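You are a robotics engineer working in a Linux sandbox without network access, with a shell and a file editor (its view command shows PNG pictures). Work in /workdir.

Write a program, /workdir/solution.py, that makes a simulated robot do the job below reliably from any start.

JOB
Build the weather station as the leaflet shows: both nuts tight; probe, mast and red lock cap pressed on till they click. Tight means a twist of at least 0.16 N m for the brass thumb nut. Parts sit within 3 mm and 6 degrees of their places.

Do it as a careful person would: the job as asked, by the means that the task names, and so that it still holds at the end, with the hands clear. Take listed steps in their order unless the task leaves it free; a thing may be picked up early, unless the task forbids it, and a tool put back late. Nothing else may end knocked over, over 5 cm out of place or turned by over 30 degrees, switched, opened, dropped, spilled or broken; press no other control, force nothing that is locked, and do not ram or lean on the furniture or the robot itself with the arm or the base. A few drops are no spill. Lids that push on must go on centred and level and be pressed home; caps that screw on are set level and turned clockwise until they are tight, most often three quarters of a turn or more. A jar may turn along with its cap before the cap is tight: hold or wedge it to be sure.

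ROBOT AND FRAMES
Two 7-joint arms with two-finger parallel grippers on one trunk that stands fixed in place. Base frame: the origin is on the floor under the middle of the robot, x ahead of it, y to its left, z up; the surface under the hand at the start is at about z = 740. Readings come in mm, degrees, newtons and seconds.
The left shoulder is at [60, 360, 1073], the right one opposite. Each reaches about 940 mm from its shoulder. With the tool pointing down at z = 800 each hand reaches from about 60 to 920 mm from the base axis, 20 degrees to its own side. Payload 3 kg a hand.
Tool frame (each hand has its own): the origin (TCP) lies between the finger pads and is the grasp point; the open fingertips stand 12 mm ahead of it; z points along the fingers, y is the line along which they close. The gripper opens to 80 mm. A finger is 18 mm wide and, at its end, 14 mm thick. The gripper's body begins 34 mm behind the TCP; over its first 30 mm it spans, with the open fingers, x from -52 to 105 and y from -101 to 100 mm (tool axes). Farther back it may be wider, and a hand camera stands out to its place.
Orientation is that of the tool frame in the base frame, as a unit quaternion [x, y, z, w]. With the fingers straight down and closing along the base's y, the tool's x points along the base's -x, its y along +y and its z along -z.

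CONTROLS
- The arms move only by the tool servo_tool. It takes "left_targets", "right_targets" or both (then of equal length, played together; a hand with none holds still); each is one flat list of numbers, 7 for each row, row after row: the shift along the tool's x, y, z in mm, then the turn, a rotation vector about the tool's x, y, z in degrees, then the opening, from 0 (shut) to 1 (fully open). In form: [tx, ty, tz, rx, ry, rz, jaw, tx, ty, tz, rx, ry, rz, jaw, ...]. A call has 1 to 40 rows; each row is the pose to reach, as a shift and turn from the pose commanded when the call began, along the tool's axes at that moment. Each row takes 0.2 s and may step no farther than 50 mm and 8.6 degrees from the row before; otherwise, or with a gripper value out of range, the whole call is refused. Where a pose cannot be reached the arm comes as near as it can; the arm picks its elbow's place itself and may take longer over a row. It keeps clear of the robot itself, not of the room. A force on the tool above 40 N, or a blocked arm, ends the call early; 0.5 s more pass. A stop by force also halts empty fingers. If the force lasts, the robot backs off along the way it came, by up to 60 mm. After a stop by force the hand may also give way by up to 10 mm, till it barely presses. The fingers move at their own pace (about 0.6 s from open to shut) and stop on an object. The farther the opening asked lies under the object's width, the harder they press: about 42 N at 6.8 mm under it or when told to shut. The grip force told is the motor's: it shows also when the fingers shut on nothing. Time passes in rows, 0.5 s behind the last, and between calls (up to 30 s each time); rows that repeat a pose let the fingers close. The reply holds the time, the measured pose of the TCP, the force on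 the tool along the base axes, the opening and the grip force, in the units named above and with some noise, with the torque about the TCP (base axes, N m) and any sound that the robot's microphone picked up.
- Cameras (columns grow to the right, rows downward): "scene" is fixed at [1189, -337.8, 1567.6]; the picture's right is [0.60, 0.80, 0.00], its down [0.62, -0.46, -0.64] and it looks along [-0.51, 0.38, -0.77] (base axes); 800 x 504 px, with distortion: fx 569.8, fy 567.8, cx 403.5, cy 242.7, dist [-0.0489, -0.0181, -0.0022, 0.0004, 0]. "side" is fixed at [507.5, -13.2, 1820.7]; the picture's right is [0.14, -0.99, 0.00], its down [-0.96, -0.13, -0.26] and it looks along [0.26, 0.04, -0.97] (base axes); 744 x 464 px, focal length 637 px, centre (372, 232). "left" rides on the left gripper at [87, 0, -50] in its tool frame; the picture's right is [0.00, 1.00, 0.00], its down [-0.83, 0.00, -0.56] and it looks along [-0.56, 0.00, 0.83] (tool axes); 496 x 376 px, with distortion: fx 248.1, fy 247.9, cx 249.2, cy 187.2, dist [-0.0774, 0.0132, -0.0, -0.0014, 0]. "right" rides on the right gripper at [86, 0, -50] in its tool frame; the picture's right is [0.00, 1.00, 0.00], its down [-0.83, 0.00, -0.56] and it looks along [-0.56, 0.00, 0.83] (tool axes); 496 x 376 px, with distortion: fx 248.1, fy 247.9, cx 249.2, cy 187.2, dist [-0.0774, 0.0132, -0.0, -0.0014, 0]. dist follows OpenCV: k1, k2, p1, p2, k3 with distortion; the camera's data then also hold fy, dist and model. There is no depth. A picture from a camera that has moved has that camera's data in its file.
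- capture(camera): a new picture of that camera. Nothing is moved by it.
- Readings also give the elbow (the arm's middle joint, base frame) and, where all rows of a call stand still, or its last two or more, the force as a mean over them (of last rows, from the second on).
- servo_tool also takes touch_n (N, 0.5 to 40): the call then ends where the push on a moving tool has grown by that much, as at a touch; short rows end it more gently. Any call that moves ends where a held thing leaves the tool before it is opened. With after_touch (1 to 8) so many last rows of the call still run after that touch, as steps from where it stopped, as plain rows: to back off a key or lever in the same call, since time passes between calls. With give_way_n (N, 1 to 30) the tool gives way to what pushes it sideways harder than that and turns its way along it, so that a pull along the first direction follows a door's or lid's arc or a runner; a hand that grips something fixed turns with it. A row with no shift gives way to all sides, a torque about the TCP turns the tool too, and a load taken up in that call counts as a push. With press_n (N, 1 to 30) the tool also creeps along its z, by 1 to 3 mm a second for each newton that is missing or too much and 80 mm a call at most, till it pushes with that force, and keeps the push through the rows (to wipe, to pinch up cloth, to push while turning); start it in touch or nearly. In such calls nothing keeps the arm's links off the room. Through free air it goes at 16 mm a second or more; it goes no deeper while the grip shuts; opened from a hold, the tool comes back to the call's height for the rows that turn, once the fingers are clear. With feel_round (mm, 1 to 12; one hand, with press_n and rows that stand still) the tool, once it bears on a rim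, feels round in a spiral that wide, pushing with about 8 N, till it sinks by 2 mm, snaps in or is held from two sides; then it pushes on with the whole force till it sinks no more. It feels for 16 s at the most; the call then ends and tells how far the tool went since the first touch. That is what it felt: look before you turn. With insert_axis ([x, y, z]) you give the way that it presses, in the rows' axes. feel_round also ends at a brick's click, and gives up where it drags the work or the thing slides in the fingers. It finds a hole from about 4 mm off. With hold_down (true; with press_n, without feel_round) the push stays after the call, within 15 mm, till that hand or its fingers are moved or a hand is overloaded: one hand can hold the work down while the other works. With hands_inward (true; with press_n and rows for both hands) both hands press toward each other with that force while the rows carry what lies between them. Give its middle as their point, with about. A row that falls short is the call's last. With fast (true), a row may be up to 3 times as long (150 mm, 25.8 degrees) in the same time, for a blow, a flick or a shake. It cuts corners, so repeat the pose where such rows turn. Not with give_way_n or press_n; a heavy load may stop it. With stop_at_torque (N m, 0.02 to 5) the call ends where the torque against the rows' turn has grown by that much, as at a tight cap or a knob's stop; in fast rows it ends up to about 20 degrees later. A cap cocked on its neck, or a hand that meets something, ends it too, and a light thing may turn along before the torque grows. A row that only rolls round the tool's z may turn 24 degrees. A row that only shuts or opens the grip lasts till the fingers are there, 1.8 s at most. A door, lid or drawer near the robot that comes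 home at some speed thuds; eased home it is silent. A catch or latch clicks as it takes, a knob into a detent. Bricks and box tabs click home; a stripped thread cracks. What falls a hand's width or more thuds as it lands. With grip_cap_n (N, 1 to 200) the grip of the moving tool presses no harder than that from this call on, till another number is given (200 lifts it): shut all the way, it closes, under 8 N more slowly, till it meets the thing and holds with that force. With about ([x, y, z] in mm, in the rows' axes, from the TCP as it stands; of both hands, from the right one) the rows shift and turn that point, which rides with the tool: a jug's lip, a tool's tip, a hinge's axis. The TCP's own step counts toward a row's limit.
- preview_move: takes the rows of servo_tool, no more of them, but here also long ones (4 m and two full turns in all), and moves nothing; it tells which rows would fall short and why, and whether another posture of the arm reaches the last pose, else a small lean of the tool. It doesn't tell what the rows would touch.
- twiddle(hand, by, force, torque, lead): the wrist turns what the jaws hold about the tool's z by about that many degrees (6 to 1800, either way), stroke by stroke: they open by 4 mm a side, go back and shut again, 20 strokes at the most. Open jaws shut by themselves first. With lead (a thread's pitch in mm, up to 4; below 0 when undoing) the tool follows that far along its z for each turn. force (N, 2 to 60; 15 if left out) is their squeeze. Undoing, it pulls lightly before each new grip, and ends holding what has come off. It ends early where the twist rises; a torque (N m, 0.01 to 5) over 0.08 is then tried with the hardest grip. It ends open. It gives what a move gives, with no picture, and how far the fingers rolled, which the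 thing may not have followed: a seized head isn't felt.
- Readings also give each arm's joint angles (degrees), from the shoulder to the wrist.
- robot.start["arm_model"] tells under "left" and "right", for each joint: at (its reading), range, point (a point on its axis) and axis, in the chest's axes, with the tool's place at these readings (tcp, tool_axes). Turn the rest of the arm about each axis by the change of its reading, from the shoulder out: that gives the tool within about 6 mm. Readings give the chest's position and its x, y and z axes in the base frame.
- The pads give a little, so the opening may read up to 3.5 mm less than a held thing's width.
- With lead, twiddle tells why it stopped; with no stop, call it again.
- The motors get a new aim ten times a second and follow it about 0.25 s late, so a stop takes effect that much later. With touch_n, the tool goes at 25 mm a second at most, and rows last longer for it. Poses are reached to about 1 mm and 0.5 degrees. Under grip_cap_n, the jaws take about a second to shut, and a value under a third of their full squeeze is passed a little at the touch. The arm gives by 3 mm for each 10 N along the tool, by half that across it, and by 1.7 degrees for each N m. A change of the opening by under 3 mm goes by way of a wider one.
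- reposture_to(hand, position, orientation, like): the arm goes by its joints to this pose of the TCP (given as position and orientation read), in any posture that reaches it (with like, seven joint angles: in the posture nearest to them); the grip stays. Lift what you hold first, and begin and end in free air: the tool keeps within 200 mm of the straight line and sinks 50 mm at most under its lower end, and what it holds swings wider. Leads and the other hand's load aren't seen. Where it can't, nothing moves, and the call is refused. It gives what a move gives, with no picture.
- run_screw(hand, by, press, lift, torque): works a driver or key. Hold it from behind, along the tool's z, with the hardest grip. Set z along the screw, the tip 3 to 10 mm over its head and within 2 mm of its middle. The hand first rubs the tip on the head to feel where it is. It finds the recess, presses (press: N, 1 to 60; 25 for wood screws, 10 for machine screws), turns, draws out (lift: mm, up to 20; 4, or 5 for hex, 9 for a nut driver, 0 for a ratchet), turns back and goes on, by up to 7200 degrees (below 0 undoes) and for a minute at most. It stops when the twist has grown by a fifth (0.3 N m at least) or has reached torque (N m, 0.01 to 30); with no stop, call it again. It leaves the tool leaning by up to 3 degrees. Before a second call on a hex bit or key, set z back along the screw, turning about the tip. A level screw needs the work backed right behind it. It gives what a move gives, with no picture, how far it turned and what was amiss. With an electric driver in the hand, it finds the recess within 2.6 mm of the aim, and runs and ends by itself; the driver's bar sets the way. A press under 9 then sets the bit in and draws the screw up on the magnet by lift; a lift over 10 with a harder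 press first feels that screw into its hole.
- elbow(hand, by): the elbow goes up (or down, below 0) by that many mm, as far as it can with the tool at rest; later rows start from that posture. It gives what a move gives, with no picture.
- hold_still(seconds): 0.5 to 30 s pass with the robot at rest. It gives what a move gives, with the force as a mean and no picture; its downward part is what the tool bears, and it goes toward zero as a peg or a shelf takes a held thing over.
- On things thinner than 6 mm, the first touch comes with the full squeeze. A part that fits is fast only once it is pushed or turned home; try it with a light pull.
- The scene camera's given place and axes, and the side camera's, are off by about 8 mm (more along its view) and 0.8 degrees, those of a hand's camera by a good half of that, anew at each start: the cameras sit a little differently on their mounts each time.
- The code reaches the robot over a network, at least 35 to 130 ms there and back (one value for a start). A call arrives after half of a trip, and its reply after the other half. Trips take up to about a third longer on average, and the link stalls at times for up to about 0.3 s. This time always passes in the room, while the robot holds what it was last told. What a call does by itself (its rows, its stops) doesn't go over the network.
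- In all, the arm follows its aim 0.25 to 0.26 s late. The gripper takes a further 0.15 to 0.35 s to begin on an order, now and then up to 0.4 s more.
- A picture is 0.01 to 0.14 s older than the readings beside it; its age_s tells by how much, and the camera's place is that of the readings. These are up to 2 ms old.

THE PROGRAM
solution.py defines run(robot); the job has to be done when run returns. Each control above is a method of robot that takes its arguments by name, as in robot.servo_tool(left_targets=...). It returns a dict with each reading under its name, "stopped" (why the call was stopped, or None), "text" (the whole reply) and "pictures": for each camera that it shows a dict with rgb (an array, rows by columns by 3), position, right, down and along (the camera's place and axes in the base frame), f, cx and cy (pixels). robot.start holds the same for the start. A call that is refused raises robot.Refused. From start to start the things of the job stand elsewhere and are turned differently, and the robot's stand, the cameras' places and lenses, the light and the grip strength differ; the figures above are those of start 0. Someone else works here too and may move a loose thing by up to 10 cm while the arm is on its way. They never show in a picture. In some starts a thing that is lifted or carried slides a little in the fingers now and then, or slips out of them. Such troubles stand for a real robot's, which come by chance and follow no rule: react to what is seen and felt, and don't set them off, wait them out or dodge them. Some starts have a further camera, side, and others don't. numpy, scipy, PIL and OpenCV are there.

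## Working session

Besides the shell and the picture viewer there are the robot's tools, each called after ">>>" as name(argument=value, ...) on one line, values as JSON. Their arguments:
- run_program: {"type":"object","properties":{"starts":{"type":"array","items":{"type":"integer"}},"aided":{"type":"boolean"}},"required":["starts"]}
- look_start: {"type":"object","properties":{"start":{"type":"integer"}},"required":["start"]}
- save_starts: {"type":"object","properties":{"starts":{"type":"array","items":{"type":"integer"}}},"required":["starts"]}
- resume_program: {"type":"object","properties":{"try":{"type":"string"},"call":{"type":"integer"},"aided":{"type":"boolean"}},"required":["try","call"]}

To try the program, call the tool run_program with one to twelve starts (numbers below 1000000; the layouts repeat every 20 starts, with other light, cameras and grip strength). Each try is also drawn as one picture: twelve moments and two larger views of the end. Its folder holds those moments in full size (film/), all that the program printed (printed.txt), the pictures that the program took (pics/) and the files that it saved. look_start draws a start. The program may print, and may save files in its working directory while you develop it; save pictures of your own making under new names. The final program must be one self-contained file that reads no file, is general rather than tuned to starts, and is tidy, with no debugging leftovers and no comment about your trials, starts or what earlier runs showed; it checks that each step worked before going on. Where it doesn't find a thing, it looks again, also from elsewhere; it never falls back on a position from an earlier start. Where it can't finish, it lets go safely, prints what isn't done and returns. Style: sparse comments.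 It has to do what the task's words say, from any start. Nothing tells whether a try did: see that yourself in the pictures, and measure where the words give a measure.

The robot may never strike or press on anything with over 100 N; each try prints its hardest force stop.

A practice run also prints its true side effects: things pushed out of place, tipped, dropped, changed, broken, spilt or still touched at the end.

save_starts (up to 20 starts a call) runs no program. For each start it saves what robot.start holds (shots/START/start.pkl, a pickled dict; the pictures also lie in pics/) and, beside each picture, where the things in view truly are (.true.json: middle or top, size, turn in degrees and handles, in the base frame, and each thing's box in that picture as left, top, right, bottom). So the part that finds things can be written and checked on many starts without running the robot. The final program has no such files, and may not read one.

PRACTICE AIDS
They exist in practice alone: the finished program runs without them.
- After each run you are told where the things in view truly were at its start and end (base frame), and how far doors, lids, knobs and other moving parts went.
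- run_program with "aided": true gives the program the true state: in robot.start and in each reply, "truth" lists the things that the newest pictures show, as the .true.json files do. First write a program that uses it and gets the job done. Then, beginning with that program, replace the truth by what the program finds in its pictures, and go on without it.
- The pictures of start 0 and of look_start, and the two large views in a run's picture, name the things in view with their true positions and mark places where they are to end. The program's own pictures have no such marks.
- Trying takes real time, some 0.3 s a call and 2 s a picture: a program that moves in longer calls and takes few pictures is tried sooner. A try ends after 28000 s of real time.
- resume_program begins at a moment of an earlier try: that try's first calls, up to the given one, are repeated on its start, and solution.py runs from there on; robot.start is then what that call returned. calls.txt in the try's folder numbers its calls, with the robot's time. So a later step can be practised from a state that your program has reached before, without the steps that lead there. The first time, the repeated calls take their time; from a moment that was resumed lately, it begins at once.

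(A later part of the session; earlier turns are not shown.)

```bash
cd /workdir && diff -ru src_028 src | head -500
```

```text
diff -ru src_028/d_arm.py src/d_arm.py
--- src_028/d_arm.py	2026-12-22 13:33:42.493300048 +0000
+++ src/d_arm.py	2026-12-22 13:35:35.733492044 +0000
@@ -2,6 +2,7 @@
 # ---------------------------------------------------------------- the arms
 
 FLANGE, WRIST_OFFSET = 207.0, 88.0
+ELBOW_STRAIGHT = 31.0
 OPEN_WIDE, OPEN_SLIGHTLY = 16, 7        # beyond the width of a part
 ELBOW_ROOM = {'left': 460, 'right': 410}    # how far out the elbows may go, short of the walls
 
@@ -30,6 +31,7 @@
     def towards(self, angles, goal, swivel=0.0):
         """The angles after a short step to the goal, with the elbow swung aside by about swivel."""
         for swing in (swivel / 2, swivel / 2, 0, 0) if swivel else (0, 0):
+            angles = np.r_[angles[:3], max(angles[3], ELBOW_STRAIGHT), angles[4:]]
             tool, rates, _ = self.chain(angles)
             left, sizes, right = np.linalg.svd(rates)
             miss = np.r_[(goal - tool)[:3, 3], turn_of(goal @ inv(tool))]
@@ -222,7 +224,7 @@
     def trim(self, goal, within, axes=(1, 1, 1)):
         for _ in range(3):
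             miss = (goal[:3, 3] - self.pose[:3, 3]) * axes
-            if norm(miss) < within:
+            if norm(miss) < within or norm(self.force) > 4:
                 break
             self.shift(miss * 0.8, pause=1)
 
@@ -233,9 +235,17 @@
     def grip(self, jaw):
         self.follow([self.aim] * 3, jaw)
 
-    def let_go(self):
+    def let_go(self, spare=OPEN_SLIGHTLY + 1):
         self.load = None
-        self.grip(min(self.opening + OPEN_SLIGHTLY + 1, 80))
+        self.grip(min(self.opening + spare, 80))
+
+    def slacken(self):
+        """Yields sideways, so that nothing springs back against the fingers as they open."""
+        push = np.zeros(3)
+        for _ in range(6):
+            if norm(self.force[:2]) > 2:
+                self.shift(limited(0.4 * push, 2.5), pause=2)
+                push = across(self.force, UP)
 
     def resting(self):
         return apart(self.aim, self.rest) < 20
diff -ru src_028/e_plan.py src/e_plan.py
--- src_028/e_plan.py	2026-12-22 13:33:42.493247768 +0000
+++ src/e_plan.py	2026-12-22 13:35:35.733914524 +0000
@@ -239,7 +239,8 @@
         giver = Room(hand_parts(take.pose, take.width + OPEN_WIDE))
         return min(3 * giver.for_fingers(put.pose, put.width + OPEN_WIDE), PALM.gap(giver.near(put.pose, 260)))
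 
-    def handover(self, margin):
+    def handover(self, margin, held=None):
+        """A plan by way of both hands; held is the grasp that one of them has on the part already."""
         turns = np.array([frame(turn=turn) for turn in Rotation.random(5000, random_state=0).as_rotvec(degrees=True)])
 
         @functools.cache
@@ -255,7 +256,7 @@
 
         options = []
         for giver, taker in (self.arms, self.arms[::-1]):
-            takes = self.takes(giver, margin)
+            takes = [(0, held)] * (held.arm is giver) if held else self.takes(giver, margin)
             for (b, put, place, release), (a, take) in itertools.product(self.puts(taker, margin) if takes else (), takes):
                 gap = self.hands_gap(take, put)
                 if gap > 10:
@@ -334,27 +335,25 @@
 
 
 def station_grasp(arms, built, room, shift):
-    """The easiest grasp, in the foot's frame, for carrying the station by shift: by a rod, or by the clamped stack."""
+    """The easiest grasp, in the foot's frame, for moving the station by shift: by a rod, or by the clamped stack."""
     foot = built[0]
     levels = [part.position[2] - foot.position[2] for part in built if part.kind in LOUVRES]
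     if any(part.kind == 'nut' for part in built):
-        grips = [(Grip(at(x, 0, level + 5), 58), yaw) for level in levels for x in (0, -10, 10, -20, 20) for yaw in (0, 180)]
+        grips = [(Grip(at(x, 0, level + 5), 58), yaw) for level in levels for x in (0, -20, 20, -38, 38) for yaw in (0, 180)]
     else:
         height = np.clip(max(levels, default=0) + 25, ROD_TOP - 29, ROD_TOP - 4)
         grips = [(Grip(at(x, 0, height), 6), yaw) for x in RODS for yaw in (90, -90)]
     options = []
-    for arm, (grip, yaw), lean in itertools.product(arms, grips, range(-66, 67, 6)):
+    for arm, (grip, yaw), lean in itertools.product(arms, grips, range(-90, 67, 6)):
         pose = grip.pose @ tool_pose((0, 0, 0), yaw, lean) @ at(z=-PAD)
         tools = [foot.pose @ pose, nudged(foot.pose @ pose, shift)]
-        if all(can_work(arm, tool, 0.4) and arm.reaches(tool @ at(z=-55)) for tool in tools):
-            x, _, z = grip.pose[:3, 3]
-            trips = yaw % 180 == 0 and x * shift @ foot.pose[:3, 0] < 0     # the end that hangs low would go first
-            cost = sum(effort(arm, tool) for tool in tools) + 3 * abs(x) - z / 4 + 100 * trips
+        if all(can_work(arm, tool, -0.1 if grip.width > 6 else 0.4) and arm.reaches(tool @ at(z=-55)) for tool in tools):
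+            cost = sum(effort(arm, tool) for tool in tools) + abs(grip.pose[0, 3])
             options.append((cost, tools, Grasp(arm, pose, grip.width, 20)))
     station = Room(built)
     for _, (here, there), grasp in sorted(options, key=lambda item: item[0]):
         if all(space.allows_lifting(grasp.arm, tool, grasp.width + OPEN_WIDE, 4, out=-tool[:3, 2]) and grasp.arm.manages(tool)
-               for space, tool in ((station, here), (room, here), (room, there))):
+               for space, tool in ((station, here), (room, here), (room, (here + there) / 2), (room, there))):
             return grasp
     return None
 
diff -ru src_028/g_build.py src/g_build.py
--- src_028/g_build.py	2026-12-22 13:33:42.493333758 +0000
+++ src/g_build.py	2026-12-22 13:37:35.840429951 +0000
@@ -97,12 +97,21 @@
         part.pose = view.tool @ arm.hold
         return score > 0.2
 
+    def offer(self, plan, part):
+        """Brings the part to the meeting; returns the plan, made anew if the part has swung in the fingers."""
+        giver, room = plan.take.arm, self.room([part])
+        for _ in range(3):
+            self.travel(giver, plan.meeting @ plan.take.pose)
+            self.check_hold(giver, giver.look())
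+            if apart(inv(giver.hold), plan.take.pose) < 12:
+                return plan
+            plan = Planner(self.arms, part, [plan.place], room, room).handover(3, plan.take._replace(pose=inv(giver.hold)))
+            if not plan:
+                break
+        raise Trouble(f'the {part.kind} has shifted in the fingers')
+
     def pass_on(self, plan, part):
         giver, taker = plan.take.arm, plan.put.arm
-        self.travel(giver, plan.meeting @ plan.take.pose)
-        self.check_hold(giver, giver.look())
-        if apart(giver.hold, inv(plan.take.pose)) > 15:
-            raise Trouble(f'the {part.kind} has shifted in the fingers')
         stand_off = part.pose @ plan.put.pose @ at(z=-STAND_OFF)
         self.travel(taker, stand_off, plan.put.width + OPEN_WIDE)
         view, fingers = taker.look(), hand_parts(giver.pose, giver.opening)[1:]
@@ -134,12 +143,18 @@
             return part.position[2] - seat[2, 3]
 
         arm.clicked = False
-        for _ in range(4):
-            arm.shift((-0.5 - height()) * UP, step=5, touch_n=4)
-            caught = height()
-            if caught > 1.5:
+        near, touch = 3.2 if clicking else 1.5, 4
+        for _ in range(8):
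+            before = height()
+            arm.shift((-0.8 - before) * UP, step=5 if touch == 4 else 2.5, touch_n=touch)
+            caught, touch = height(), 7
+            if caught > near and caught > before - 1.2 and not arm.clicked:
                 arm.feel_in(20 if clicking else 8)
-            if height() < 1.5 or arm.clicked or (not arm.stopped and height() > max(4, caught - 3)):
+                in_vain, touch = not arm.stopped and height() > max(4, caught - 3), 4
+                arm.slacken()
+                if in_vain:
+                    break
+            if height() < near or arm.clicked:
                 break
         if clicking and -5 < height() < 3.5:
             for force in (20, 28):
@@ -147,7 +162,9 @@
                     arm.push(force)
             if not arm.clicked:
                 arm.clicked = not arm.shift(6 * UP, step=2, touch_n=3)      # unheard, but it holds against a pull
-        return arm.clicked and height() < 6 if clicking else height() < 1.5
+        home = arm.clicked and height() < 6 if clicking else height() < near
+        arm.slacken()
+        return home
 
     def insert(self, plan, seat, entry):
         """Brings the load over seat() and fits it; entry is the height at which the two first meet."""
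@@ -194,7 +211,8 @@
 
     def confirm(self, arm, part, seat):
         """Whether a picture shows the part, just let go, sitting on seat()."""
-        arm.shift(50 * UP, step=20, pause=2)
+        rise = [nudged(arm.aim, height * UP) for height in (8, 18, 28, 28, 50)]
+        arm.follow(rise[:-1] + [arm.drawn_in(rise[-1])] * 3)
         views = [arm.look()]
         for _ in range(2):
             part.pose = seat()
@@ -230,8 +248,11 @@
             raise Trouble('the fingers met something above the station')
         arm.grip(0)
         start, height = arm.pose[:3, 3], arm.aim[2, 3]
-        if abs(arm.opening - grasp.width) < 3 and arm.shift(10 * UP, step=4, pause=3):
-            arm.shift(shift, step=5, touch_n=8)
+        # Held off its middle, the stack would swing in the fingers; it slides, at most with its leading end eased.
+        slides = grasp.width > 10 and abs(grasp.pose[0, 3]) > 10
+        lift = np.clip(2 + (start - foot.position) @ unit(shift) / 10, 0, 4) if slides else 10
+        if abs(arm.opening - grasp.width) < 3 and arm.shift(lift * UP, step=4, pause=3):
+            arm.shift(shift, step=5, touch_n=18 if slides else 8)
         arm.move(at_height(arm.aim, height), step=3, pause=2)
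         arm.grip(grasp.width + grasp.spare)
         for part in self.built:
@@ -305,7 +326,7 @@
             try:
                 if part:
                     self.free_hands(home)
-                    self.retrieve(part, home, 0.5 if cornered or failures % 4 == 3 else 0.27, seats, entry)
+                    self.retrieve(part, home, SURE[kind] + 0.13 if cornered or failures % 4 == 3 else 0.27, seats, entry)
                     fast = kind not in CLICKING or self.left.clicked or self.right.clicked
                     if fast and any(is_seated(part, pose) for pose in seats()):
                         break
@@ -317,7 +338,6 @@
                             raise Stuck(f'there is no way to grip the {kind}')
                         cornered = True     # or it was a mistaken sighting
                     continue
-                chosen = levelled(inv(base.pose) @ plan.place)
                 misses += 1
                 self.pick(plan.take, part)
                 misses = 0
@@ -327,12 +347,15 @@
                     self.return_station()
                     continue
                 if plan.meeting is not None:
+                    plan = self.offer(plan, part)
                     self.pass_on(plan, part)
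+                arm, chosen = plan.put.arm, levelled(inv(base.pose) @ plan.place)
                 self.insert(plan, seat, entry)
                 if kind == 'cup':
-                    self.square_rotor(plan.put.arm)
-                plan.put.arm.let_go()
-                if self.confirm(plan.put.arm, part, seat):
+                    self.square_rotor(arm)
+                roomy = self.room([part]).allows_lifting(arm, arm.pose, arm.opening + OPEN_WIDE, -5, 3)
+                arm.let_go(OPEN_WIDE if roomy else OPEN_SLIGHTLY + 1)
+                if self.confirm(arm, part, seat):
                     break
                 if kind in CLICKING:        # the click vouches for it where the pictures do not
                     part.pose = seat()
```

```bash
cd /workdir && cat src/g_build.py
```

```text
# ---------------------------------------------------------------- the job

LOUVRE_PITCH = 17.0
STACK_BASE = 30.0
THREAD = 6.0        # how far a nut runs down, at 1 mm a turn


def is_seated(part, seat):
    offset = inv(seat) @ part.pose
    return (norm(offset[:3, 3]) < 2.8 and tilt_of(offset) < 7
            and (part.kind not in PERIOD or abs(wrap(yaw_of(offset), PERIOD[part.kind])) < 7))


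class Builder(Bench):
    def close_on(self, grasp, part):
        arm = grasp.arm
        arm.grip(0)
        if not -grasp.slack < arm.opening - grasp.width < 2:
            raise Trouble(f'the {part.kind} is not between the fingers')
        hold, planned = inv(arm.pose) @ part.pose, inv(grasp.pose)
        hold[:3, :3], hold[1, 3] = planned[:3, :3], planned[1, 3]
        arm.load, arm.hold, arm.width = part, hold, arm.opening
        say('hold', hold[:3, 3], 'planned', planned[:3, 3])  # DEV

    def pick(self, grasp, part):
        arm = grasp.arm
        out = way_out(part.pose @ grasp.pose)
        self.make_way_for(arm)
        self.travel(arm, nudged(part.pose @ grasp.pose, 45 * out), min(grasp.width + grasp.spare, 80))
        if not self.track([arm.look()], [part], 9):
            raise Trouble(f'the {part.kind} is not where it was')
        goal = part.pose @ grasp.pose
        if not arm.approach(goal, touch_n=8) and arm.pose[2, 3] > goal[2, 3] + 2:
            raise Trouble(f'the fingers met something above the {part.kind}')
        arm.trim(goal, 1.0)
        self.close_on(grasp, part)
        if not arm.shift(30 * UP, step=10):
            raise Trouble(f'the {part.kind} did not come up')

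    def put_down(self, arm, pose):
        self.make_way_for(arm)
        self.travel(arm, nudged(pose, 25 * UP) @ inv(arm.hold))
        self.check_hold(arm, arm.look())
        arm.settle(nudged(pose, 15 * UP) @ inv(arm.hold))
        arm.approach(nudged(pose, -UP) @ inv(arm.hold), step=5, touch_n=3)
        if arm.load.kind in HOLDERS and arm.load.position[2] > pose[2, 3] + 4:
            arm.feel_in(8)
        arm.let_go()
        arm.shift(45 * UP)

    def resting_place(self, arm, home):
        """Where the load came from, if the hand still fits there, else a free spot."""
        part, room = arm.load, self.room([arm.load])
        grasp = Grasp(arm, inv(arm.hold), arm.width, OPEN_SLIGHTLY + 1)
        poses = [part.pose, tool_pose(part.position, yaw_of(self.board)) @ arm.hold]
        if home is not None:
            if can_work(arm, home @ grasp.pose, 0.5) and room.allows(arm, home @ grasp.pose, arm.width + 3, 0, -0.5):
                return home
            poses.insert(0, home)
        for pose in poses:
            for spot in free_spots(Part(part.kind, pose), grasp, room, range(0, 360, 45)):
                return spot
        raise Stuck(f'there is no room to put the {part.kind} down')

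    def free_hands(self, home=None):
        for arm in self.arms:
            if arm.load:
                arm.grip(0)
                self.put_down(arm, self.resting_place(arm, home))
            elif arm.jaw == 0:
                arm.let_go()

    def check_hold(self, arm, view):
        """Measures how the load sits in the fingers: as gripped, slid down, or swung about the pads; False if unseen."""
        part, pads = arm.load, view.tool @ frame((0, 0, PAD), (90, 0, 0))
        closing = pads[:3, 2]
        sight, down = unit(across(part.middle - view.eye, closing)), unit(across(-UP, closing))
        swing = np.r_[np.radians(np.cross(closing, part.position - pads[:3, 3])), closing]
        slides, swings = np.arange(0, 10, 0.5), np.arange(-60, 61)
        lopsided = abs(np.cross(part.middle - pads[:3, 3], closing)[2]) > 10
        trials = []
        for doubt, way, shifts, turns in ((0, np.cross(closing, sight), np.arange(-1.5, 2, 0.5), (0,)),
                                          (0.03, down, (-0.4, 0, 0.4), swings) if lopsided else (0.04, down, slides, (0,)),
                                          (0.14, down, slides, range(-24, 25, 2))):
            part.pose = view.tool @ arm.hold
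            hunt([view], [part], box(shifts, (-0.5, 0, 0.5), (0,)) @ [way, closing, UP], yaws=turns, pivot=pads)
            body = Body([part], [*np.c_[[sight * 0.3, way, closing * 0.4], np.zeros((3, 3))], swing * (len(turns) > 1)])
            fit([view], [body])
            score = likeness([view], [part], by_colour=False) or 0
            trials.append((score - doubt, nudged(part.pose, -0.3 * body.travel[0] * sight)))   # range is not measured
        score, pose = max(trials, key=lambda trial: trial[0])
        say('check_hold', [round(t[0], 2) for t in trials], (inv(view.tool) @ pose - arm.hold)[:3, 3], turn_of(inv(view.tool) @ pose @ inv(arm.hold)))  # DEV
        if score > 0.2:
            arm.hold = inv(view.tool) @ pose
        part.pose = view.tool @ arm.hold
        return score > 0.2

    def offer(self, plan, part):
        """Brings the part to the meeting; returns the plan, made anew if the part has swung in the fingers."""
        giver, room = plan.take.arm, self.room([part])
        for _ in range(3):
            self.travel(giver, plan.meeting @ plan.take.pose)
            self.check_hold(giver, giver.look())
            if apart(inv(giver.hold), plan.take.pose) < 12:
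                return plan
            plan = Planner(self.arms, part, [plan.place], room, room).handover(3, plan.take._replace(pose=inv(giver.hold)))
            if not plan:
                break
        raise Trouble(f'the {part.kind} has shifted in the fingers')

    def pass_on(self, plan, part):
        giver, taker = plan.take.arm, plan.put.arm
        stand_off = part.pose @ plan.put.pose @ at(z=-STAND_OFF)
        self.travel(taker, stand_off, plan.put.width + OPEN_WIDE)
        view, fingers = taker.look(), hand_parts(giver.pose, giver.opening)[1:]
        hunt([view], [part], lattice(4) @ view.pose[:3, :3].T, fingers)
        fit([view], [Body([part], FREE * [1, 1, 1, 1.5, 1.5, 1.5])], fingers)
        say('passing', likeness([view], [part], fingers), (inv(giver.pose @ giver.hold) @ part.pose)[:3, 3], turn_of(inv(giver.pose @ giver.hold) @ part.pose))  # DEV
        goal = part.pose @ plan.put.pose
        try:
            if not taker.approach(goal, touch_n=6):
                raise Trouble('the hands did not meet as planned')
            taker.trim(goal, 1.0)
            self.close_on(plan.put, part)
        except Trouble:
            taker.grip(plan.put.width + OPEN_WIDE)
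            taker.move(stand_off)
            raise
        giver.load = None
        giver.grip(plan.take.width + OPEN_WIDE)
        giver.move(giver.aim @ at(z=-STAND_OFF), step=20)
        self.make_way_for(taker)

    def lower(self, arm, seat):
        """Lets the load down on the seat, feeling for the way in where it catches; True once it is home."""
        part = arm.load
        clicking = part.kind in CLICKING

        def height():
            say('height', round(part.position[2] - seat[2, 3], 1), 'off', part.position[:2] - seat[:2, 3], arm.clicked)  # DEV
            return part.position[2] - seat[2, 3]

        arm.clicked = False
        near, touch = 3.2 if clicking else 1.5, 4
        for _ in range(8):
            before = height()
            arm.shift((-0.8 - before) * UP, step=5 if touch == 4 else 2.5, touch_n=touch)
            caught, touch = height(), 7
            if caught > near and caught > before - 1.2 and not arm.clicked:
                arm.feel_in(20 if clicking else 8)
                in_vain, touch = not arm.stopped and height() > max(4, caught - 3), 4
                arm.slacken()
                if in_vain:
                    break
            if height() < near or arm.clicked:
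                break
        if clicking and -5 < height() < 3.5:
            for force in (20, 28):
                if not arm.clicked:
                    arm.push(force)
            if not arm.clicked:
                arm.clicked = not arm.shift(6 * UP, step=2, touch_n=3)      # unheard, but it holds against a pull
        home = arm.clicked and height() < 6 if clicking else height() < near
        arm.slacken()
        return home

    def insert(self, plan, seat, entry):
        """Brings the load over seat() and fits it; entry is the height at which the two first meet."""
        arm, part = plan.put.arm, plan.put.arm.load

        def over(height):
            return nudged(levelled(seat()), height * UP)

        for attempt, nearer in enumerate((0, 1.5, -1.5, 0)):      # the range from the camera is known least well
            self.travel(arm, arm.drawn_in(over(entry + 22) @ inv(arm.hold)))
            view = arm.look()
            if not self.check_hold(arm, view) and attempt:
                break
            if not self.track_station([view], steady=not attempt):
                self.find_station(arm)
                continue
            first, last = (over(height) @ inv(arm.hold) for height in (entry + 3, plan.release))
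            if not (arm.reaches(first) and self.room([part]).allows(arm, last, arm.opening, -1, -1)):
                break
            arm.settle(nudged(first, nearer * unit(across(view.eye - part.position, UP))))
            if self.lower(arm, over(plan.release)):
                dragged = across(part.position - seat()[:3, 3], UP)
                for other in self.built if norm(dragged) > 4 else ():
                    other.pose = nudged(other.pose, dragged)
                return
            if not arm.shift((over(entry + 15)[2, 3] - part.position[2]) * UP, step=5, touch_n=8):
                arm.let_go()        # jammed; pulling harder would take the station apart
                arm.shift(45 * UP)
                break
            if attempt == 1:
                self.find_station(arm)
        raise Trouble(f'the {part.kind} does not go on')

    def square_rotor(self, arm):
        """Turns the rotor, by the cup just fitted, back in line with the foot."""
        rotor = [part for part in self.built if part.kind in ROTOR]
        axis, error = at(*rotor[0].position), wrap(yaw_of(arm.load.pose) - yaw_of(self.built[0].pose), 120)
        turns = [axis @ at(yaw=-error * s) @ inv(axis) for s in np.linspace(0, 1, int(abs(error) / 4) + 2)[1:]]
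        room = self.room([arm.load, *rotor])
        if abs(error) > 3 and all(arm.reaches(turn @ arm.aim) and room.allows(arm, turn @ arm.aim, 20, 3) for turn in turns):
            arm.follow([turn @ arm.aim for turn in turns + turns[-1:]])
            for part in rotor:
                part.pose = turns[-1] @ part.pose

    def confirm(self, arm, part, seat):
        """Whether a picture shows the part, just let go, sitting on seat()."""
        rise = [nudged(arm.aim, height * UP) for height in (8, 18, 28, 28, 50)]
        arm.follow(rise[:-1] + [arm.drawn_in(rise[-1])] * 3)
        views = [arm.look()]
        for _ in range(2):
            part.pose = seat()
            self.track_station(views, added=[part])
            things = self.things([part])
            fit(views, [Body([part], np.diag([1, 1, 0.7, 1, 1, 2 * (part.kind in PERIOD)]))], things)
            score = likeness(views, [part], things) or 0
            say('placed', part.kind, round(score, 2), (inv(seat()) @ part.pose)[:3, 3], round(tilt_of(part.pose), 1), round(yaw_of(inv(seat()) @ part.pose), 1))  # DEV
            if score > 0.65 * SURE[part.kind] and is_seated(part, seat()):
                return True
            if len(views) == 1:
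                views = self.views_of(part.middle, 150, arm)
        return False

    def way_to(self, place):
        return across(place - self.built[0].position, UP)

    def carry_station(self, place):
        foot, shift = self.built[0], self.way_to(place)
        if norm(shift) < 3:
            return
        grasp = station_grasp(self.arms, self.built, self.room(self.built), shift)
        if not grasp:
            raise Trouble('there is no way to grip the station')
        arm = grasp.arm
        say('carry', shift, arm.side, grasp.pose[:3, 3], round(180 - tilt_of(grasp.pose)))  # DEV
        self.make_way_for(arm)
        self.travel(arm, foot.pose @ grasp.pose @ at(z=-55), grasp.width + grasp.spare)
        if not self.track_station([arm.look()]):
            raise Trouble('the station is not where it was')
        if not arm.approach(foot.pose @ grasp.pose, touch_n=8):
            arm.move(arm.aim @ at(z=-40), step=20)
            raise Trouble('the fingers met something above the station')
        arm.grip(0)
        start, height = arm.pose[:3, 3], arm.aim[2, 3]
        # Held off its middle, the stack would swing in the fingers; it slides, at most with its leading end eased.
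        slides = grasp.width > 10 and abs(grasp.pose[0, 3]) > 10
        lift = np.clip(2 + (start - foot.position) @ unit(shift) / 10, 0, 4) if slides else 10
        if abs(arm.opening - grasp.width) < 3 and arm.shift(lift * UP, step=4, pause=3):
            arm.shift(shift, step=5, touch_n=18 if slides else 8)
        arm.move(at_height(arm.aim, height), step=3, pause=2)
        arm.grip(grasp.width + grasp.spare)
        for part in self.built:
            part.pose = nudged(part.pose, across(arm.pose[:3, 3] - start, UP))
        arm.move(arm.aim @ at(z=-55), step=20, pause=3)
        if not self.track([arm.look()], self.built, 10):
            self.find_station(arm)
        if norm(self.way_to(place)) > 12:
            raise Trouble('the station did not come all the way')

    def make_room(self, part):
        """Carries the station away from a part that it keeps the hands from; False if that would not help."""
        foot, room = self.built[0], self.room(self.built)
        shifts = []
        for heading in range(0, 360, 30):
            ways = [length * at(yaw=heading)[:3, 0] for length in range(20, 170, 10)]
            shifts += list(itertools.takewhile(lambda way: can_slide(foot, room, way), ways))[-1:]
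        for shift in sorted(shifts, key=lambda way: -norm((foot.position + way - part.middle)[:2]))[:7]:
            after = self.room([part, *self.built], shifted(self.built, shift))
            if (next(Planner(self.arms, part, [], after, after).any_grasps(), None)
                    and station_grasp(self.arms, self.built, room, shift)):
                self.berth = foot.position if self.berth is None else self.berth
                self.carry_station(foot.position + shift)
                return True
        return False

    def return_station(self):
        if self.berth is not None and can_slide(self.built[0], self.room(self.built), self.way_to(self.berth)):
            self.carry_station(self.berth)
            self.berth = None

    def choose(self, kind, seats, whim, balked):
        """The nearest part of the kind that there is a plan for, to fit it or to move it out of its corner.

        Where the fingers were balked, moving a fallen part comes first.
        """
        parts = sorted((part for part in self.loose if part.kind == kind),
                       key=lambda part: (tilt_of(part.pose) > 20, norm((part.position - seats[0][:3, 3])[:2])))
        station, keep_free = self.built, []
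        if self.berth is not None:
            way_back = self.way_to(self.berth)
            station = shifted(self.built, way_back)
            keep_free = station + shifted(self.built[:1], way_back / 2)
            seats = [nudged(seat, way_back) for seat in seats]
        for part in parts:
            say('\n=== plan', kind, part.position, round(tilt_of(part.pose)))  # DEV
            planner = Planner(self.arms, part, seats, self.room(), self.room([part]), whim)
            aside = functools.partial(planner.aside, self.room([part], keep_free), self.room([part, *self.built], station))
            if keep_free:
                plan = aside()
            elif balked and clearance(self.board, part) < 3 and (kind not in HOLDERS or tilt_of(part.pose) > 20):
                plan = aside() or planner.plan()
            else:
                plan = planner.plan() or aside()
            if plan:
                return part, plan
        return parts[0], None

    def mount(self, kind, base, places, entry):
        """Fits a part of the kind on one of the places of base, picking up after any mishap; returns the part."""
        def seats():
            return [base.pose @ place for place in places]

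        def seat():
            return base.pose @ chosen

        part = home = None
        cornered, misses = False, 0
        self.left.clicked = self.right.clicked = False
        for failures in range(12):
            try:
                if part:
                    self.free_hands(home)
                    self.retrieve(part, home, SURE[kind] + 0.13 if cornered or failures % 4 == 3 else 0.27, seats, entry)
                    fast = kind not in CLICKING or self.left.clicked or self.right.clicked
                    if fast and any(is_seated(part, pose) for pose in seats()):
                        break
                part, plan = self.choose(kind, [levelled(pose) for pose in seats()], failures, misses % 3 == 2)
                home = part.pose
                if not plan:
                    if not self.make_room(part):
                        if cornered:
                            raise Stuck(f'there is no way to grip the {kind}')
                        cornered = True     # or it was a mistaken sighting
                    continue
                misses += 1
                self.pick(plan.take, part)
                misses = 0
                if not plan.put:
                    home = plan.place
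                    self.put_down(plan.take.arm, home)
                    self.return_station()
                    continue
                if plan.meeting is not None:
                    plan = self.offer(plan, part)
                    self.pass_on(plan, part)
                arm, chosen = plan.put.arm, levelled(inv(base.pose) @ plan.place)
                self.insert(plan, seat, entry)
                if kind == 'cup':
                    self.square_rotor(arm)
                roomy = self.room([part]).allows_lifting(arm, arm.pose, arm.opening + OPEN_WIDE, -5, 3)
                arm.let_go(OPEN_WIDE if roomy else OPEN_SLIGHTLY + 1)
                if self.confirm(arm, part, seat):
                    break
                if kind in CLICKING:        # the click vouches for it where the pictures do not
                    part.pose = seat()
                    break
            except Trouble as trouble:
                print('Trying again:', trouble)
                say('TROUBLE', trouble)  # DEV
        else:
            raise Stuck(f'the {kind} could not be fitted')
        if kind != 'cup':
            part.pose = levelled(part.pose)
        self.loose.remove(part)
        self.built.append(part)
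        return part

    def tighten(self, nut):
        """Runs the nut down with a light grip, then turns it with a hard one until it resists well over 0.16 N m."""
        arm = self.left
        down = self.last('roof').position[2] + 12

        def stroke_start():
            pose = tool_pose(nut.position + (GRIPS['nut'][0].pose[2, 3] + PAD) * UP)
            return pose @ at(yaw=-120 - arm.twist(pose))

        self.make_way_for(arm)
        self.travel(arm, nudged(stroke_start(), 45 * UP), 30)
        if not self.track_station([arm.look()]):
            raise Trouble('the station is not where it was')
        running, torque, stops = True, 0.25, 0
        for stroke in range(30):
            if not arm.approach(stroke_start(), **({} if stroke else {'touch_n': 6})):
                raise Trouble('the fingers did not get round the nut')
            arm.grip(19 if running else 0)
            if not 18 < arm.opening < 24:
                raise Trouble('the nut is not between the fingers')
            if running:
                running = arm.roll(238, stop_at_torque=0.1, give_way_n=1.5)
            elif not arm.roll(50, 2, stop_at_torque=torque):
                stops += 'torque' in arm.stopped
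            else:       # the fingers slid before they reached the torque, or the nut is not down yet
                torque, running = max(torque - 0.03, 0.175), abs(arm.moment[2]) < 0.06
            turned = arm.twist(arm.pose) + 120
            say('stroke', stroke, turned, running, torque, stops)  # DEV
            shift = (arm.pose[:3, 3] - nut.position) * [0.4, 0.4, 0]
            for part in self.built:
                part.pose = nudged(part.pose, shift)
            nut.pose = at_height(nut.pose, max(nut.position[2] - turned / 360, down))
            arm.grip(30)
            if stops == 2:
                break
            arm.roll(-120 - arm.twist(arm.aim))
        else:
            raise Stuck('a nut does not come tight')
        rod = at(min(RODS, key=lambda x: norm(moved(self.built[0].pose, np.array([x, 0, 0])) - nut.position)))
        if not self.confirm(arm, nut, lambda: at_height(self.built[0].pose @ rod, down)):
            raise Trouble('a nut is not down on the roof')

    def handy_place(self):
        """A place for the foot, nearer to the robot, where a hand pointing straight down reaches both rods."""
        foot, room = self.built[0], self.room(self.built)
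        far_rod, distance = foot.pose @ tool_pose((SPAN, 0, ROD_TOP), 90), 0
        while (self.left.stretch(at(-distance) @ far_rod) > (660 if distance < 30 else 700 if distance < 42 else 712)
               and can_slide(foot, room, np.array([-distance - 2, 0, 0]))):
            distance += 2
        return foot.position - (distance, 0, 0)

    def persist(self, step, *arguments):
        for tries_left in (2, 1, 0):
            try:
                return step(*arguments)
            except Trouble as trouble:
                if not tries_left:
                    raise
                print('Trying again:', trouble)
                say('TROUBLE', trouble)  # DEV
                self.free_hands()
                if self.built:
                    self.find_station(self.left)

    def build(self):
        """Does the job, and yields the name of each step once it is done."""
        self.persist(self.survey)
        self.persist(self.carry_station, self.handy_place())
        foot = self.built[0]
        self.mount('probe', foot, [at(z=28)], 12)
        yield 'probe'
        for i, kind in enumerate(['plate'] * 5 + ['roof']):
            height = STACK_BASE + i * LOUVRE_PITCH
            self.mount(kind, foot, [at(z=height)], ROD_TOP - height)
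            yield kind
        for x in RODS:
            self.persist(self.tighten, self.mount('nut', foot, [at(x, 0, height + 12 + THREAD)], 6))
            yield 'nut'
        mast = self.mount('mast', self.last('roof'), [at(z=12)], 10)
        yield 'mast'
        self.mount('bearing', mast, [at(z=41.5)], 28.5)
        yield 'bearing'
        hub = self.mount('hub', mast, [at(z=48.5, yaw=yaw_of(foot.pose) - yaw_of(mast.pose))], 21.5)
        yield 'hub'
        sockets = [at(yaw=angle) @ at(SOCKET_RADIUS, 0, 12) for angle in THIRDS]
        while sockets:
            sockets.sort(key=lambda socket: (hub.pose @ socket)[:2, 3] @ (0.3, -1))     # the right hand's side last
            cup = self.mount('cup', hub, sockets, 10)
            sockets = [socket for socket in sockets if apart(hub.pose @ socket, cup.pose) > 60]
            yield 'cup'
        self.mount('cap', hub, [at(z=12.5)], 9)
        yield 'cap'

    def stand_clear(self):
        for step in [self.free_hands] * 2 + [functools.partial(self.travel, arm, arm.rest) for arm in self.arms]:
            try:
                step()
            except (Trouble, Stuck) as trouble:
                print('While standing clear:', trouble)


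def run(robot):
    builder = Builder(robot)
    to_do = collections.Counter(COUNT) - collections.Counter(['foot'])
    try:
        for kind in builder.build():
            to_do[kind] -= 1
            say('DONE', kind)  # DEV
    except (Trouble, Stuck) as trouble:
        print('Stopped:', trouble)
    builder.stand_clear()
    left = ', '.join(f'{count} x {kind}' for kind, count in to_do.items() if count)
    print(f'Not done: {left}' if left else 'The weather station is built.')
```

```bash
cd /workdir && cat src/d_arm.py
```

```text
# ---------------------------------------------------------------- the arms

FLANGE, WRIST_OFFSET = 207.0, 88.0
ELBOW_STRAIGHT = 31.0
OPEN_WIDE, OPEN_SLIGHTLY = 16, 7        # beyond the width of a part
ELBOW_ROOM = {'left': 460, 'right': 410}    # how far out the elbows may go, short of the walls


class Linkage:
    """An arm's joints. The servo turns them as little as it can for each step, which is foreseen here."""

    def __init__(self, start, side, tool):
        model, chest = start['arm_model'][side], frame(start['chest position'])
        chest[:3, :3] = np.transpose(start['chest axes'])
        self.side, self.tool = side, tool
        self.zero, self.ranges = np.array(model['at']), np.array(model['range'])
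        self.points, self.axes = moved(chest, np.array(model['point'])), np.array(model['axis']) @ chest[:3, :3].T

    def chain(self, angles):
        """The tool's pose, its motion for a degree of each joint, and the joints' places."""
        turns = Rotation.from_rotvec(self.axes * (angles - self.zero)[:, None], degrees=True).as_matrix()
        pose, points, axes = np.eye(4), self.points.copy(), self.axes.copy()
        for i, turn in enumerate(turns):
            points[i], axes[i] = moved(pose, points[i]), pose[:3, :3] @ axes[i]
            pose[:3, :3] = pose[:3, :3] @ turn
            pose[:3, 3] = points[i] - pose[:3, :3] @ self.points[i]
        tool = pose @ self.tool
        return tool, np.c_[np.radians(np.cross(axes, tool[:3, 3] - points)), axes].T, points

    def towards(self, angles, goal, swivel=0.0):
        """The angles after a short step to the goal, with the elbow swung aside by about swivel."""
        for swing in (swivel / 2, swivel / 2, 0, 0) if swivel else (0, 0):
            angles = np.r_[angles[:3], max(angles[3], ELBOW_STRAIGHT), angles[4:]]
            tool, rates, _ = self.chain(angles)
            left, sizes, right = np.linalg.svd(rates)
            miss = np.r_[(goal - tool)[:3, 3], turn_of(goal @ inv(tool))]
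            step = (miss @ left * sizes / (sizes ** 2 + 0.03)) @ right[:6]
            angles = angles + limited(step, 25) + swing * right[6] * np.sign(right[6, 2] - right[6, 0])
        return angles

    def strain(self, angles):
        """Up to 1 is comfortable; at 2 the elbow is about to touch the wall, or a joint its stop."""
        shoulder, _, _, elbow, wrist, _, _ = self.chain(angles)[2]
        aside = abs((elbow - shoulder) @ unit(np.cross(UP, wrist - shoulder)))
        slack = np.abs(self.ranges - self.ranges.mean(1, keepdims=True))[:, 0] - np.abs(angles - self.ranges.mean(1))
        return max(aside / 80, 2 - (ELBOW_ROOM[self.side] - abs(elbow[1])) / 35, 2 - slack.min() / 12)

    def strains(self, angles, poses):
        return [self.strain(posture) for posture in itertools.accumulate(poses, self.towards, initial=angles)]


class Arm:
    def __init__(self, robot, side):
        self.robot = robot
        self.side = side
        self.sign = 1 if side == 'left' else -1
        self.shoulder = np.array([60.0, 360.0 * self.sign, 1073.0])
        self.clicked = False
        self.rest = tool_pose((590, 340 * self.sign, 1020))
        self.load = None        # the part in the fingers
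        self.hold = None        # its pose in the tool frame
        self.width = None       # the opening when it was gripped
        self.read(robot.start)
        self.aim = self.pose
        self.linkage = Linkage(robot.start, side, self.pose)
        self.jaw = min(self.opening, 80.0)
        self.camera = Camera(inv(self.pose) @ camera_pose(robot.start['pictures'][side]))

    def read(self, reply):
        self.pose = frame(reply[self.side + '_position'])
        self.pose[:3, :3] = Rotation.from_quat(reply[self.side + '_orientation']).as_matrix()
        self.force = np.array(reply[self.side + '_ft_force'])
        self.moment = np.array(reply[self.side + '_moment'])
        self.opening = reply[self.side + '_opening']
        self.angles = np.array(reply[self.side + '_joint angles'])
        self.stopped = reply['stopped'] or ''
        heard = ' '.join(line for line in reply['text'].splitlines() if line.startswith('heard'))
        self.clicked |= 'snap' in heard or 'click' in heard
        self.reply = reply  # DEV
        if self.load:
            self.load.pose = self.pose @ self.hold

    def call(self, tool, **arguments):
        try:
            self.read(getattr(self.robot, tool)(**arguments))
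        except self.robot.Refused as refusal:
            raise Trouble(f'a move of the {self.side} hand was refused: {refusal}') from None

    def check_load(self):
        if self.load and self.opening < self.width - max(3, self.width / 8):
            kind, self.load = self.load.kind, None
            raise Trouble(f'the {kind} slipped out of the fingers')

    def outward(self, tool):
        """The way from the wrist's centre to the fingers' axis."""
        return unit(across(tool[:3, 3] - self.shoulder - 150 * UP, tool[:3, 2]))

    def wrist(self, tool):
        return tool[:3, 3] - FLANGE * tool[:3, 2] - WRIST_OFFSET * self.outward(tool)

    def stretch(self, tool):
        return norm(self.wrist(tool) - self.shoulder)

    def twist(self, tool):
        """The clockwise roll of the wrist from the middle of its range."""
        x, y = self.outward(tool) @ tool[:3, :2]
        return wrap(np.degrees(np.arctan2(y, -x)) - 45 * self.sign)

    def reaches(self, tool):
        """Whether the arm gets there in a sound posture; for one, the wrist hardly bends up from the forearm."""
        reach, fingers = self.wrist(tool) - self.shoulder, tool[:3, 2]
        ahead = unit(across(tool[:3, 3] - self.shoulder, UP)) @ fingers
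        return (300 < norm(reach) < 718 and ahead < max(0.5, -1.35 * fingers[2]) and abs(self.twist(tool)) < 148
                and reach[1] * self.sign < ELBOW_ROOM[self.side] - 330)

    def manages(self, tool):
        """Whether the joints get there, with the elbow swung as need be; surer than reaches, but slow."""
        linkage = self.linkage
        angles = functools.reduce(linkage.towards, self.line(linkage.tool, tool, 60), linkage.zero)
        return any(linkage.strain(posture) < 1.7 for way in (20, -20) for posture in itertools.accumulate(
            [way] * 3, lambda posture, swivel: linkage.towards(posture, tool, swivel), initial=angles))

    def drawn_in(self, tool):
        inward = unit(across(self.shoulder - tool[:3, 3], UP))
        return nudged(tool, inward * 1.1 * max(self.stretch(tool) - 714, 0))

    def line(self, start, goal, step=40.0):
        """Poses from start to goal that roll the wrist the way round that its range allows."""
        axis = np.cross(start[:3, 2], goal[:3, 2])
        swing = unit(axis) * np.degrees(np.arctan2(norm(axis), start[:3, 2] @ goal[:3, 2]))
        roll = self.twist(goal) - self.twist(start)
        roll += wrap(yaw_of(inv(nudged(start, turn=swing)) @ goal) - roll)
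        shift = goal[:3, 3] - start[:3, 3]
        count = int(max(norm(shift) / step, np.hypot(roll, norm(swing)) / 7.5)) + 1
        return [nudged(start, shift * s, swing * s) @ at(yaw=roll * s) for s in np.arange(1, count + 1) / count]

    def waypoints(self, goal):
        """The poses that a long way leads through; between two slants the hand comes upright, or the wrist would wind itself up."""
        one, other = self.aim[:3, 2], goal[:3, 2]
        if max(-one[2], -other[2]) > 0.92 or one @ other > 0.82:
            return [self.aim, goal]
        middle = tool_pose((self.aim[:3, 3] + goal[:3, 3]) / 2)
        return [self.aim, middle @ at(yaw=(self.twist(self.aim) + self.twist(goal)) / 2 - self.twist(middle)), goal]

    def follow(self, poses, jaw=None, **options):
        """Plays the poses as rows; False if the hand was stopped on the way, or fell short."""
        self.jaw = self.jaw if jaw is None else jaw
        while poses:
            rows = []
            for pose in poses[:40]:
                relative = inv(self.aim) @ pose
                if norm(turn_of(relative)) > 130:
                    break
                rows.append([*relative[:3, 3], *turn_of(relative), self.jaw / 80])
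            played, poses = [self.aim] + poses[:len(rows)], poses[len(rows):]
            self.call('servo_tool', **{self.side + '_targets': np.ravel(rows).tolist()}, **options)
            log(self, 'servo', played[-1], len(rows), options)  # DEV
            self.aim = played[-1]
            short = 'press_n' not in options and apart(self.aim, self.pose) > 15
            if "on the row's line" in self.stopped:
                fine = [a @ frame(step[:3, 3] * s, turn_of(step) * s) for a, b in zip(played, played[1:])
                        for step in [inv(a) @ b] for s in np.linspace(0, 1, int(3 * apart(a, b)) + 2)]
                self.aim = min(fine, key=lambda pose: apart(pose, self.pose))
            elif self.stopped or short or 'press_n' in options:
                self.aim = self.pose
            self.check_load()
            if self.stopped or short:
                return False
        return True

    def reposture(self, goal, like):
        self.call('reposture_to', hand=self.side, like=like.tolist(), position=goal[:3, 3].tolist(),
                  orientation=Rotation.from_matrix(goal[:3, :3]).as_quat().tolist())
        log(self, 'ease', goal, 0, {'like': like.round()})  # DEV
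        self.aim = self.pose if self.stopped else goal
        self.check_load()

    def ease(self, poses):
        """Swings the elbow aside, with the hand at rest, if that lessens the strain on the way ahead."""
        postures = [self.linkage.towards(self.angles, self.aim, swivel) for swivel in (0, -22, -11, 11, 22)]
        strains = [max(self.linkage.strains(posture, poses)) for posture in postures]
        if min(strains) > strains[0] - 0.12:
            return False
        self.reposture(self.aim, postures[np.argmin(strains)])
        return norm(self.angles - postures[0]) > 5 and not self.stopped

    def unwind(self):
        """Gets out of an awkward posture: straight up, and from there back to the one that the arm began in."""
        if self.linkage.strain(self.angles) > 1.5:
            self.move(self.drawn_in(at_height(self.aim, 1080)))
            self.reposture(tool_pose((580, 230 * self.sign, 1080)), self.linkage.zero)

    def cross(self, poses, jaw):
        """Follows a long way in stages, easing the posture in between; False if it does not get through."""
        while poses:
            now, *strains = self.linkage.strains(self.angles, poses)
            if max(strains[:4]) > 1 and self.ease(poses[:4]):
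                continue
            allowed = np.clip(max(strains[:4]), 1.15, max(2, now + 0.05))
            count = next((i for i, strain in enumerate(strains) if strain > allowed), len(poses))
            if not count: say('STRAIN', now, np.round(strains, 1), self.angles)  # DEV
            if not count or not self.follow(poses[:count], jaw):
                return False
            poses = poses[count:]
        return True

    def resync(self):
        """Calls that yield to forces move the commanded pose; in free air it lies close to the measured one."""
        error = inv(self.pose) @ self.aim
        self.aim = self.pose @ frame(limited(error[:3, 3], 1.2), limited(turn_of(error), 0.6))

    def move(self, goal, jaw=None, step=40.0, pause=0, **options):
        return self.follow(self.line(self.aim, goal, step) + [goal] * pause, jaw, **options)

    def shift(self, offset, **options):
        return self.move(nudged(self.aim, offset), **options)

    def approach(self, goal, **options):
        """Moves to a goal nearby, allowing for the error that the servo shows here."""
        self.resync()
        return self.move(nudged(goal, 0.6 * (self.aim - self.pose)[:3, 3]), pause=1, **options)

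    def trim(self, goal, within, axes=(1, 1, 1)):
        for _ in range(3):
            miss = (goal[:3, 3] - self.pose[:3, 3]) * axes
            if norm(miss) < within or norm(self.force) > 4:
                break
            self.shift(miss * 0.8, pause=1)

    def settle(self, goal):
        self.approach(goal, step=15)
        self.trim(goal, 0.6, (1, 1, 0))

    def grip(self, jaw):
        self.follow([self.aim] * 3, jaw)

    def let_go(self, spare=OPEN_SLIGHTLY + 1):
        self.load = None
        self.grip(min(self.opening + spare, 80))

    def slacken(self):
        """Yields sideways, so that nothing springs back against the fingers as they open."""
        push = np.zeros(3)
        for _ in range(6):
            if norm(self.force[:2]) > 2:
                self.shift(limited(0.4 * push, 2.5), pause=2)
                push = across(self.force, UP)

    def resting(self):
        return apart(self.aim, self.rest) < 20

    def feel_in(self, force):
        down = (self.aim[:3, :3].T @ -UP).tolist()
        self.follow([self.aim] * 5, press_n=force, insert_axis=down, feel_round=3)

    def push(self, force):
        if self.shift(-(4 + force / 3) * UP, step=1.5, touch_n=force):
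            self.move(self.pose)

    def roll(self, angle, step=24.0, **options):
        """Turns clockwise about the fingers' axis."""
        count = int(abs(angle) / (step - 0.1)) + 1
        return self.follow([self.aim @ at(yaw=angle * (i + 1) / count) for i in range(count)], **options)

    def look(self):
        for _ in range(3):
            reply = self.robot.capture(camera=self.side)
            picture = reply['pictures'][self.side]
            view = View(picture, self.camera, self.pose, self.opening)
            keep(self, view, apart(view.given, camera_pose(picture)), reply)  # DEV
            if apart(view.given, camera_pose(picture)) < 2.5:
                break
            self.call('hold_still', seconds=0.5)
        return view
```

```bash
cd /workdir && python3 dev/feel2.py plate,roof,nut,probe,mast,bearing,hub,cup,cap 029 2>&1 | cut -c1-220 | head -100
```

```text
51 probe h15.0 t4! h6.8 t7! h5.1 t7! h4.7 FEEL(8s F2,0,-0 SANKsnap [-0.7, 1.0, -5.2]) h-0.5 
51 plate h58.7 t4 h1.0 
51 plate h61.0 t4! h47.3 t7F1,3,-0 h0.7 
51 plate h55.3 t4 h-1.0 
51 plate h57.7 t4! h31.6 t7! h31.6 FEEL(6s F0,1,1 SANK [-1.1, -1.4, -34.6]) h-3.0 
51 plate h45.8 t4! h29.0 t7! h26.8 t7! h24.8 t7! h6.5 t7F-1,-3,5 h4.0 t7F-2,0,7 h-0.8 
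51 roof h27.9 t4! h22.8 t7 h-0.2 
51 nut h9.0 t4! h-0.3 
51 nut h9.2 t4! h-0.2 
51 mast h11.6 t4! h9.9 t7! h9.9 FEEL(5s F0,-0,0 SANKsnap [0.8, 1.2, -12.9]) h-3.1 
51 bearing h33.2 t4! h0.6 
51 hub h24.5 t4! h13.1 t7F1,-1,3 h0.7 
51 cup h12.9 t4! h-0.1 
51 cup h15.6 t4! h15.4 FEEL(12s F0,1,2 SANK [-2.8, -2.1, -9.7]) h5.7 t4! h3.7 t7F1,-0,3 h2.2 t7F-1,-1,6 h1.8 FEEL(17s F2,4,6  [2.2, -0.3, -2.4]) h-0.7 h-0.8 
51 cup h14.6 t4 h-0.9 
51 cap h12.4 t4! h6.8 t7F-4,-1,4 h2.7 t20snapF-6,1,18 h1.4 
54 probe h13.6 t4! h10.7 t7! h5.6 t7!F-3,-2,0 h5.4 FEEL(6s F-1,-2,-0 SANKsnap [-1.0, -0.5, -5.1]) h0.3 
54 plate h57.9 t4! h43.9 t7! h43.8 FEEL(8s F-0,0,0 SANK [0.3, 1.0, -51.7]) h-8.0 
54 plate h61.6 t4! h59.6 t7! h59.1 FEEL(3s F0,0,1 SANK [-0.4, 0.4, -10.6]) h48.5 t4! h48.5 FEEL(8s F-1,1,1 SANK [-1.0, 1.0, -59.3]) h-10.7 
54 plate h55.4 t4! h11.3 t7F-3,0,-0 h-2.2 
54 plate h58.3 t4! h42.2 t7 h-0.3 
54 plate h43.5 t4! h29.4 t7 h0.4 
54 roof h26.7 t4! h12.6 t7! h12.6 FEEL(5s F-0,-1,2 SANK [1.1, 1.8, -12.6]) h0.1 
54 nut h9.1 t4! h-0.1 
54 nut h7.6 t4 h0.6 
54 mast h13.4 t4! h10.9 t7! h10.9 FEEL(9s F-1,-1,1 SANKsnap [1.4, 2.4, -10.7]) h0.2 
54 bearing h33.2 t4! h6.9 t7 h0.5 
54 hub h24.8 t4! h12.1 t7 h0.3 
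58 probe h14.9 t4!F-1,-1,-3 h6.8 t7! h5.1 t7! h4.6 FEEL(5s F0,-0,2 SANKsnap [-0.7, 0.6, -4.3]) h0.4 
58 plate h58.5 t4 h-1.5 
58 plate h62.1 t4! h58.2 t7! h35.7 t7! h35.7 FEEL(6s F0,1,-0 SANK [-0.5, 0.5, -43.9]) h-8.1 
58 plate h57.3 t4 h-1.3 
58 plate h57.0 t4 h-0.7 
58 plate h44.1 t4 h0.0 
58 roof h27.7 t4! h0.1 
58 nut h8.9 t4! h-0.0 
58 nut h9.4 t4! h-0.1 
58 mast h13.3 t4! h10.5 t7! h10.4 FEEL(9s F0,-1,1 SANKsnap [0.2, 1.5, -13.0]) h-2.7 
58 bearing h31.6 t4! h0.1 
58 hub h24.9 t4! h12.5 t7F-4,1,4 h0.1 
60 probe h15.6 t4!F1,-0,-3 h7.5 t7! h5.5 t7F2,-2,7 h5.2 FEEL(6s F2,1,1 SANKsnap [0.4, 0.1, -4.6]) h0.4 
60 plate h57.6 t4! h43.7 t7! h43.7 FEEL(20s F-10,-6,11  [1.2, 2.9, 0.1]) h-5.0 h-5.7 
60 plate h59.0 t4 h-1.6 
60 plate h62.0 t4 h-0.0 
60 plate h56.9 t4! h43.1 t7! h42.3 FEEL(14s F-0,1,1 SANK [0.7, -0.3, -1.1]) h-3.0 
60 plate h44.5 t4! h0.4 
60 roof h28.0 t4! h-0.0 
60 nut h9.6 t4! h-0.2 
60 nut h9.4 t4! h-0.2 
60 mast h13.5 t4 h0.4 t20!snap h-0.7 
60 bearing h32.9 t4 h0.2 
60 hub h23.5 t4 h-0.7 
```

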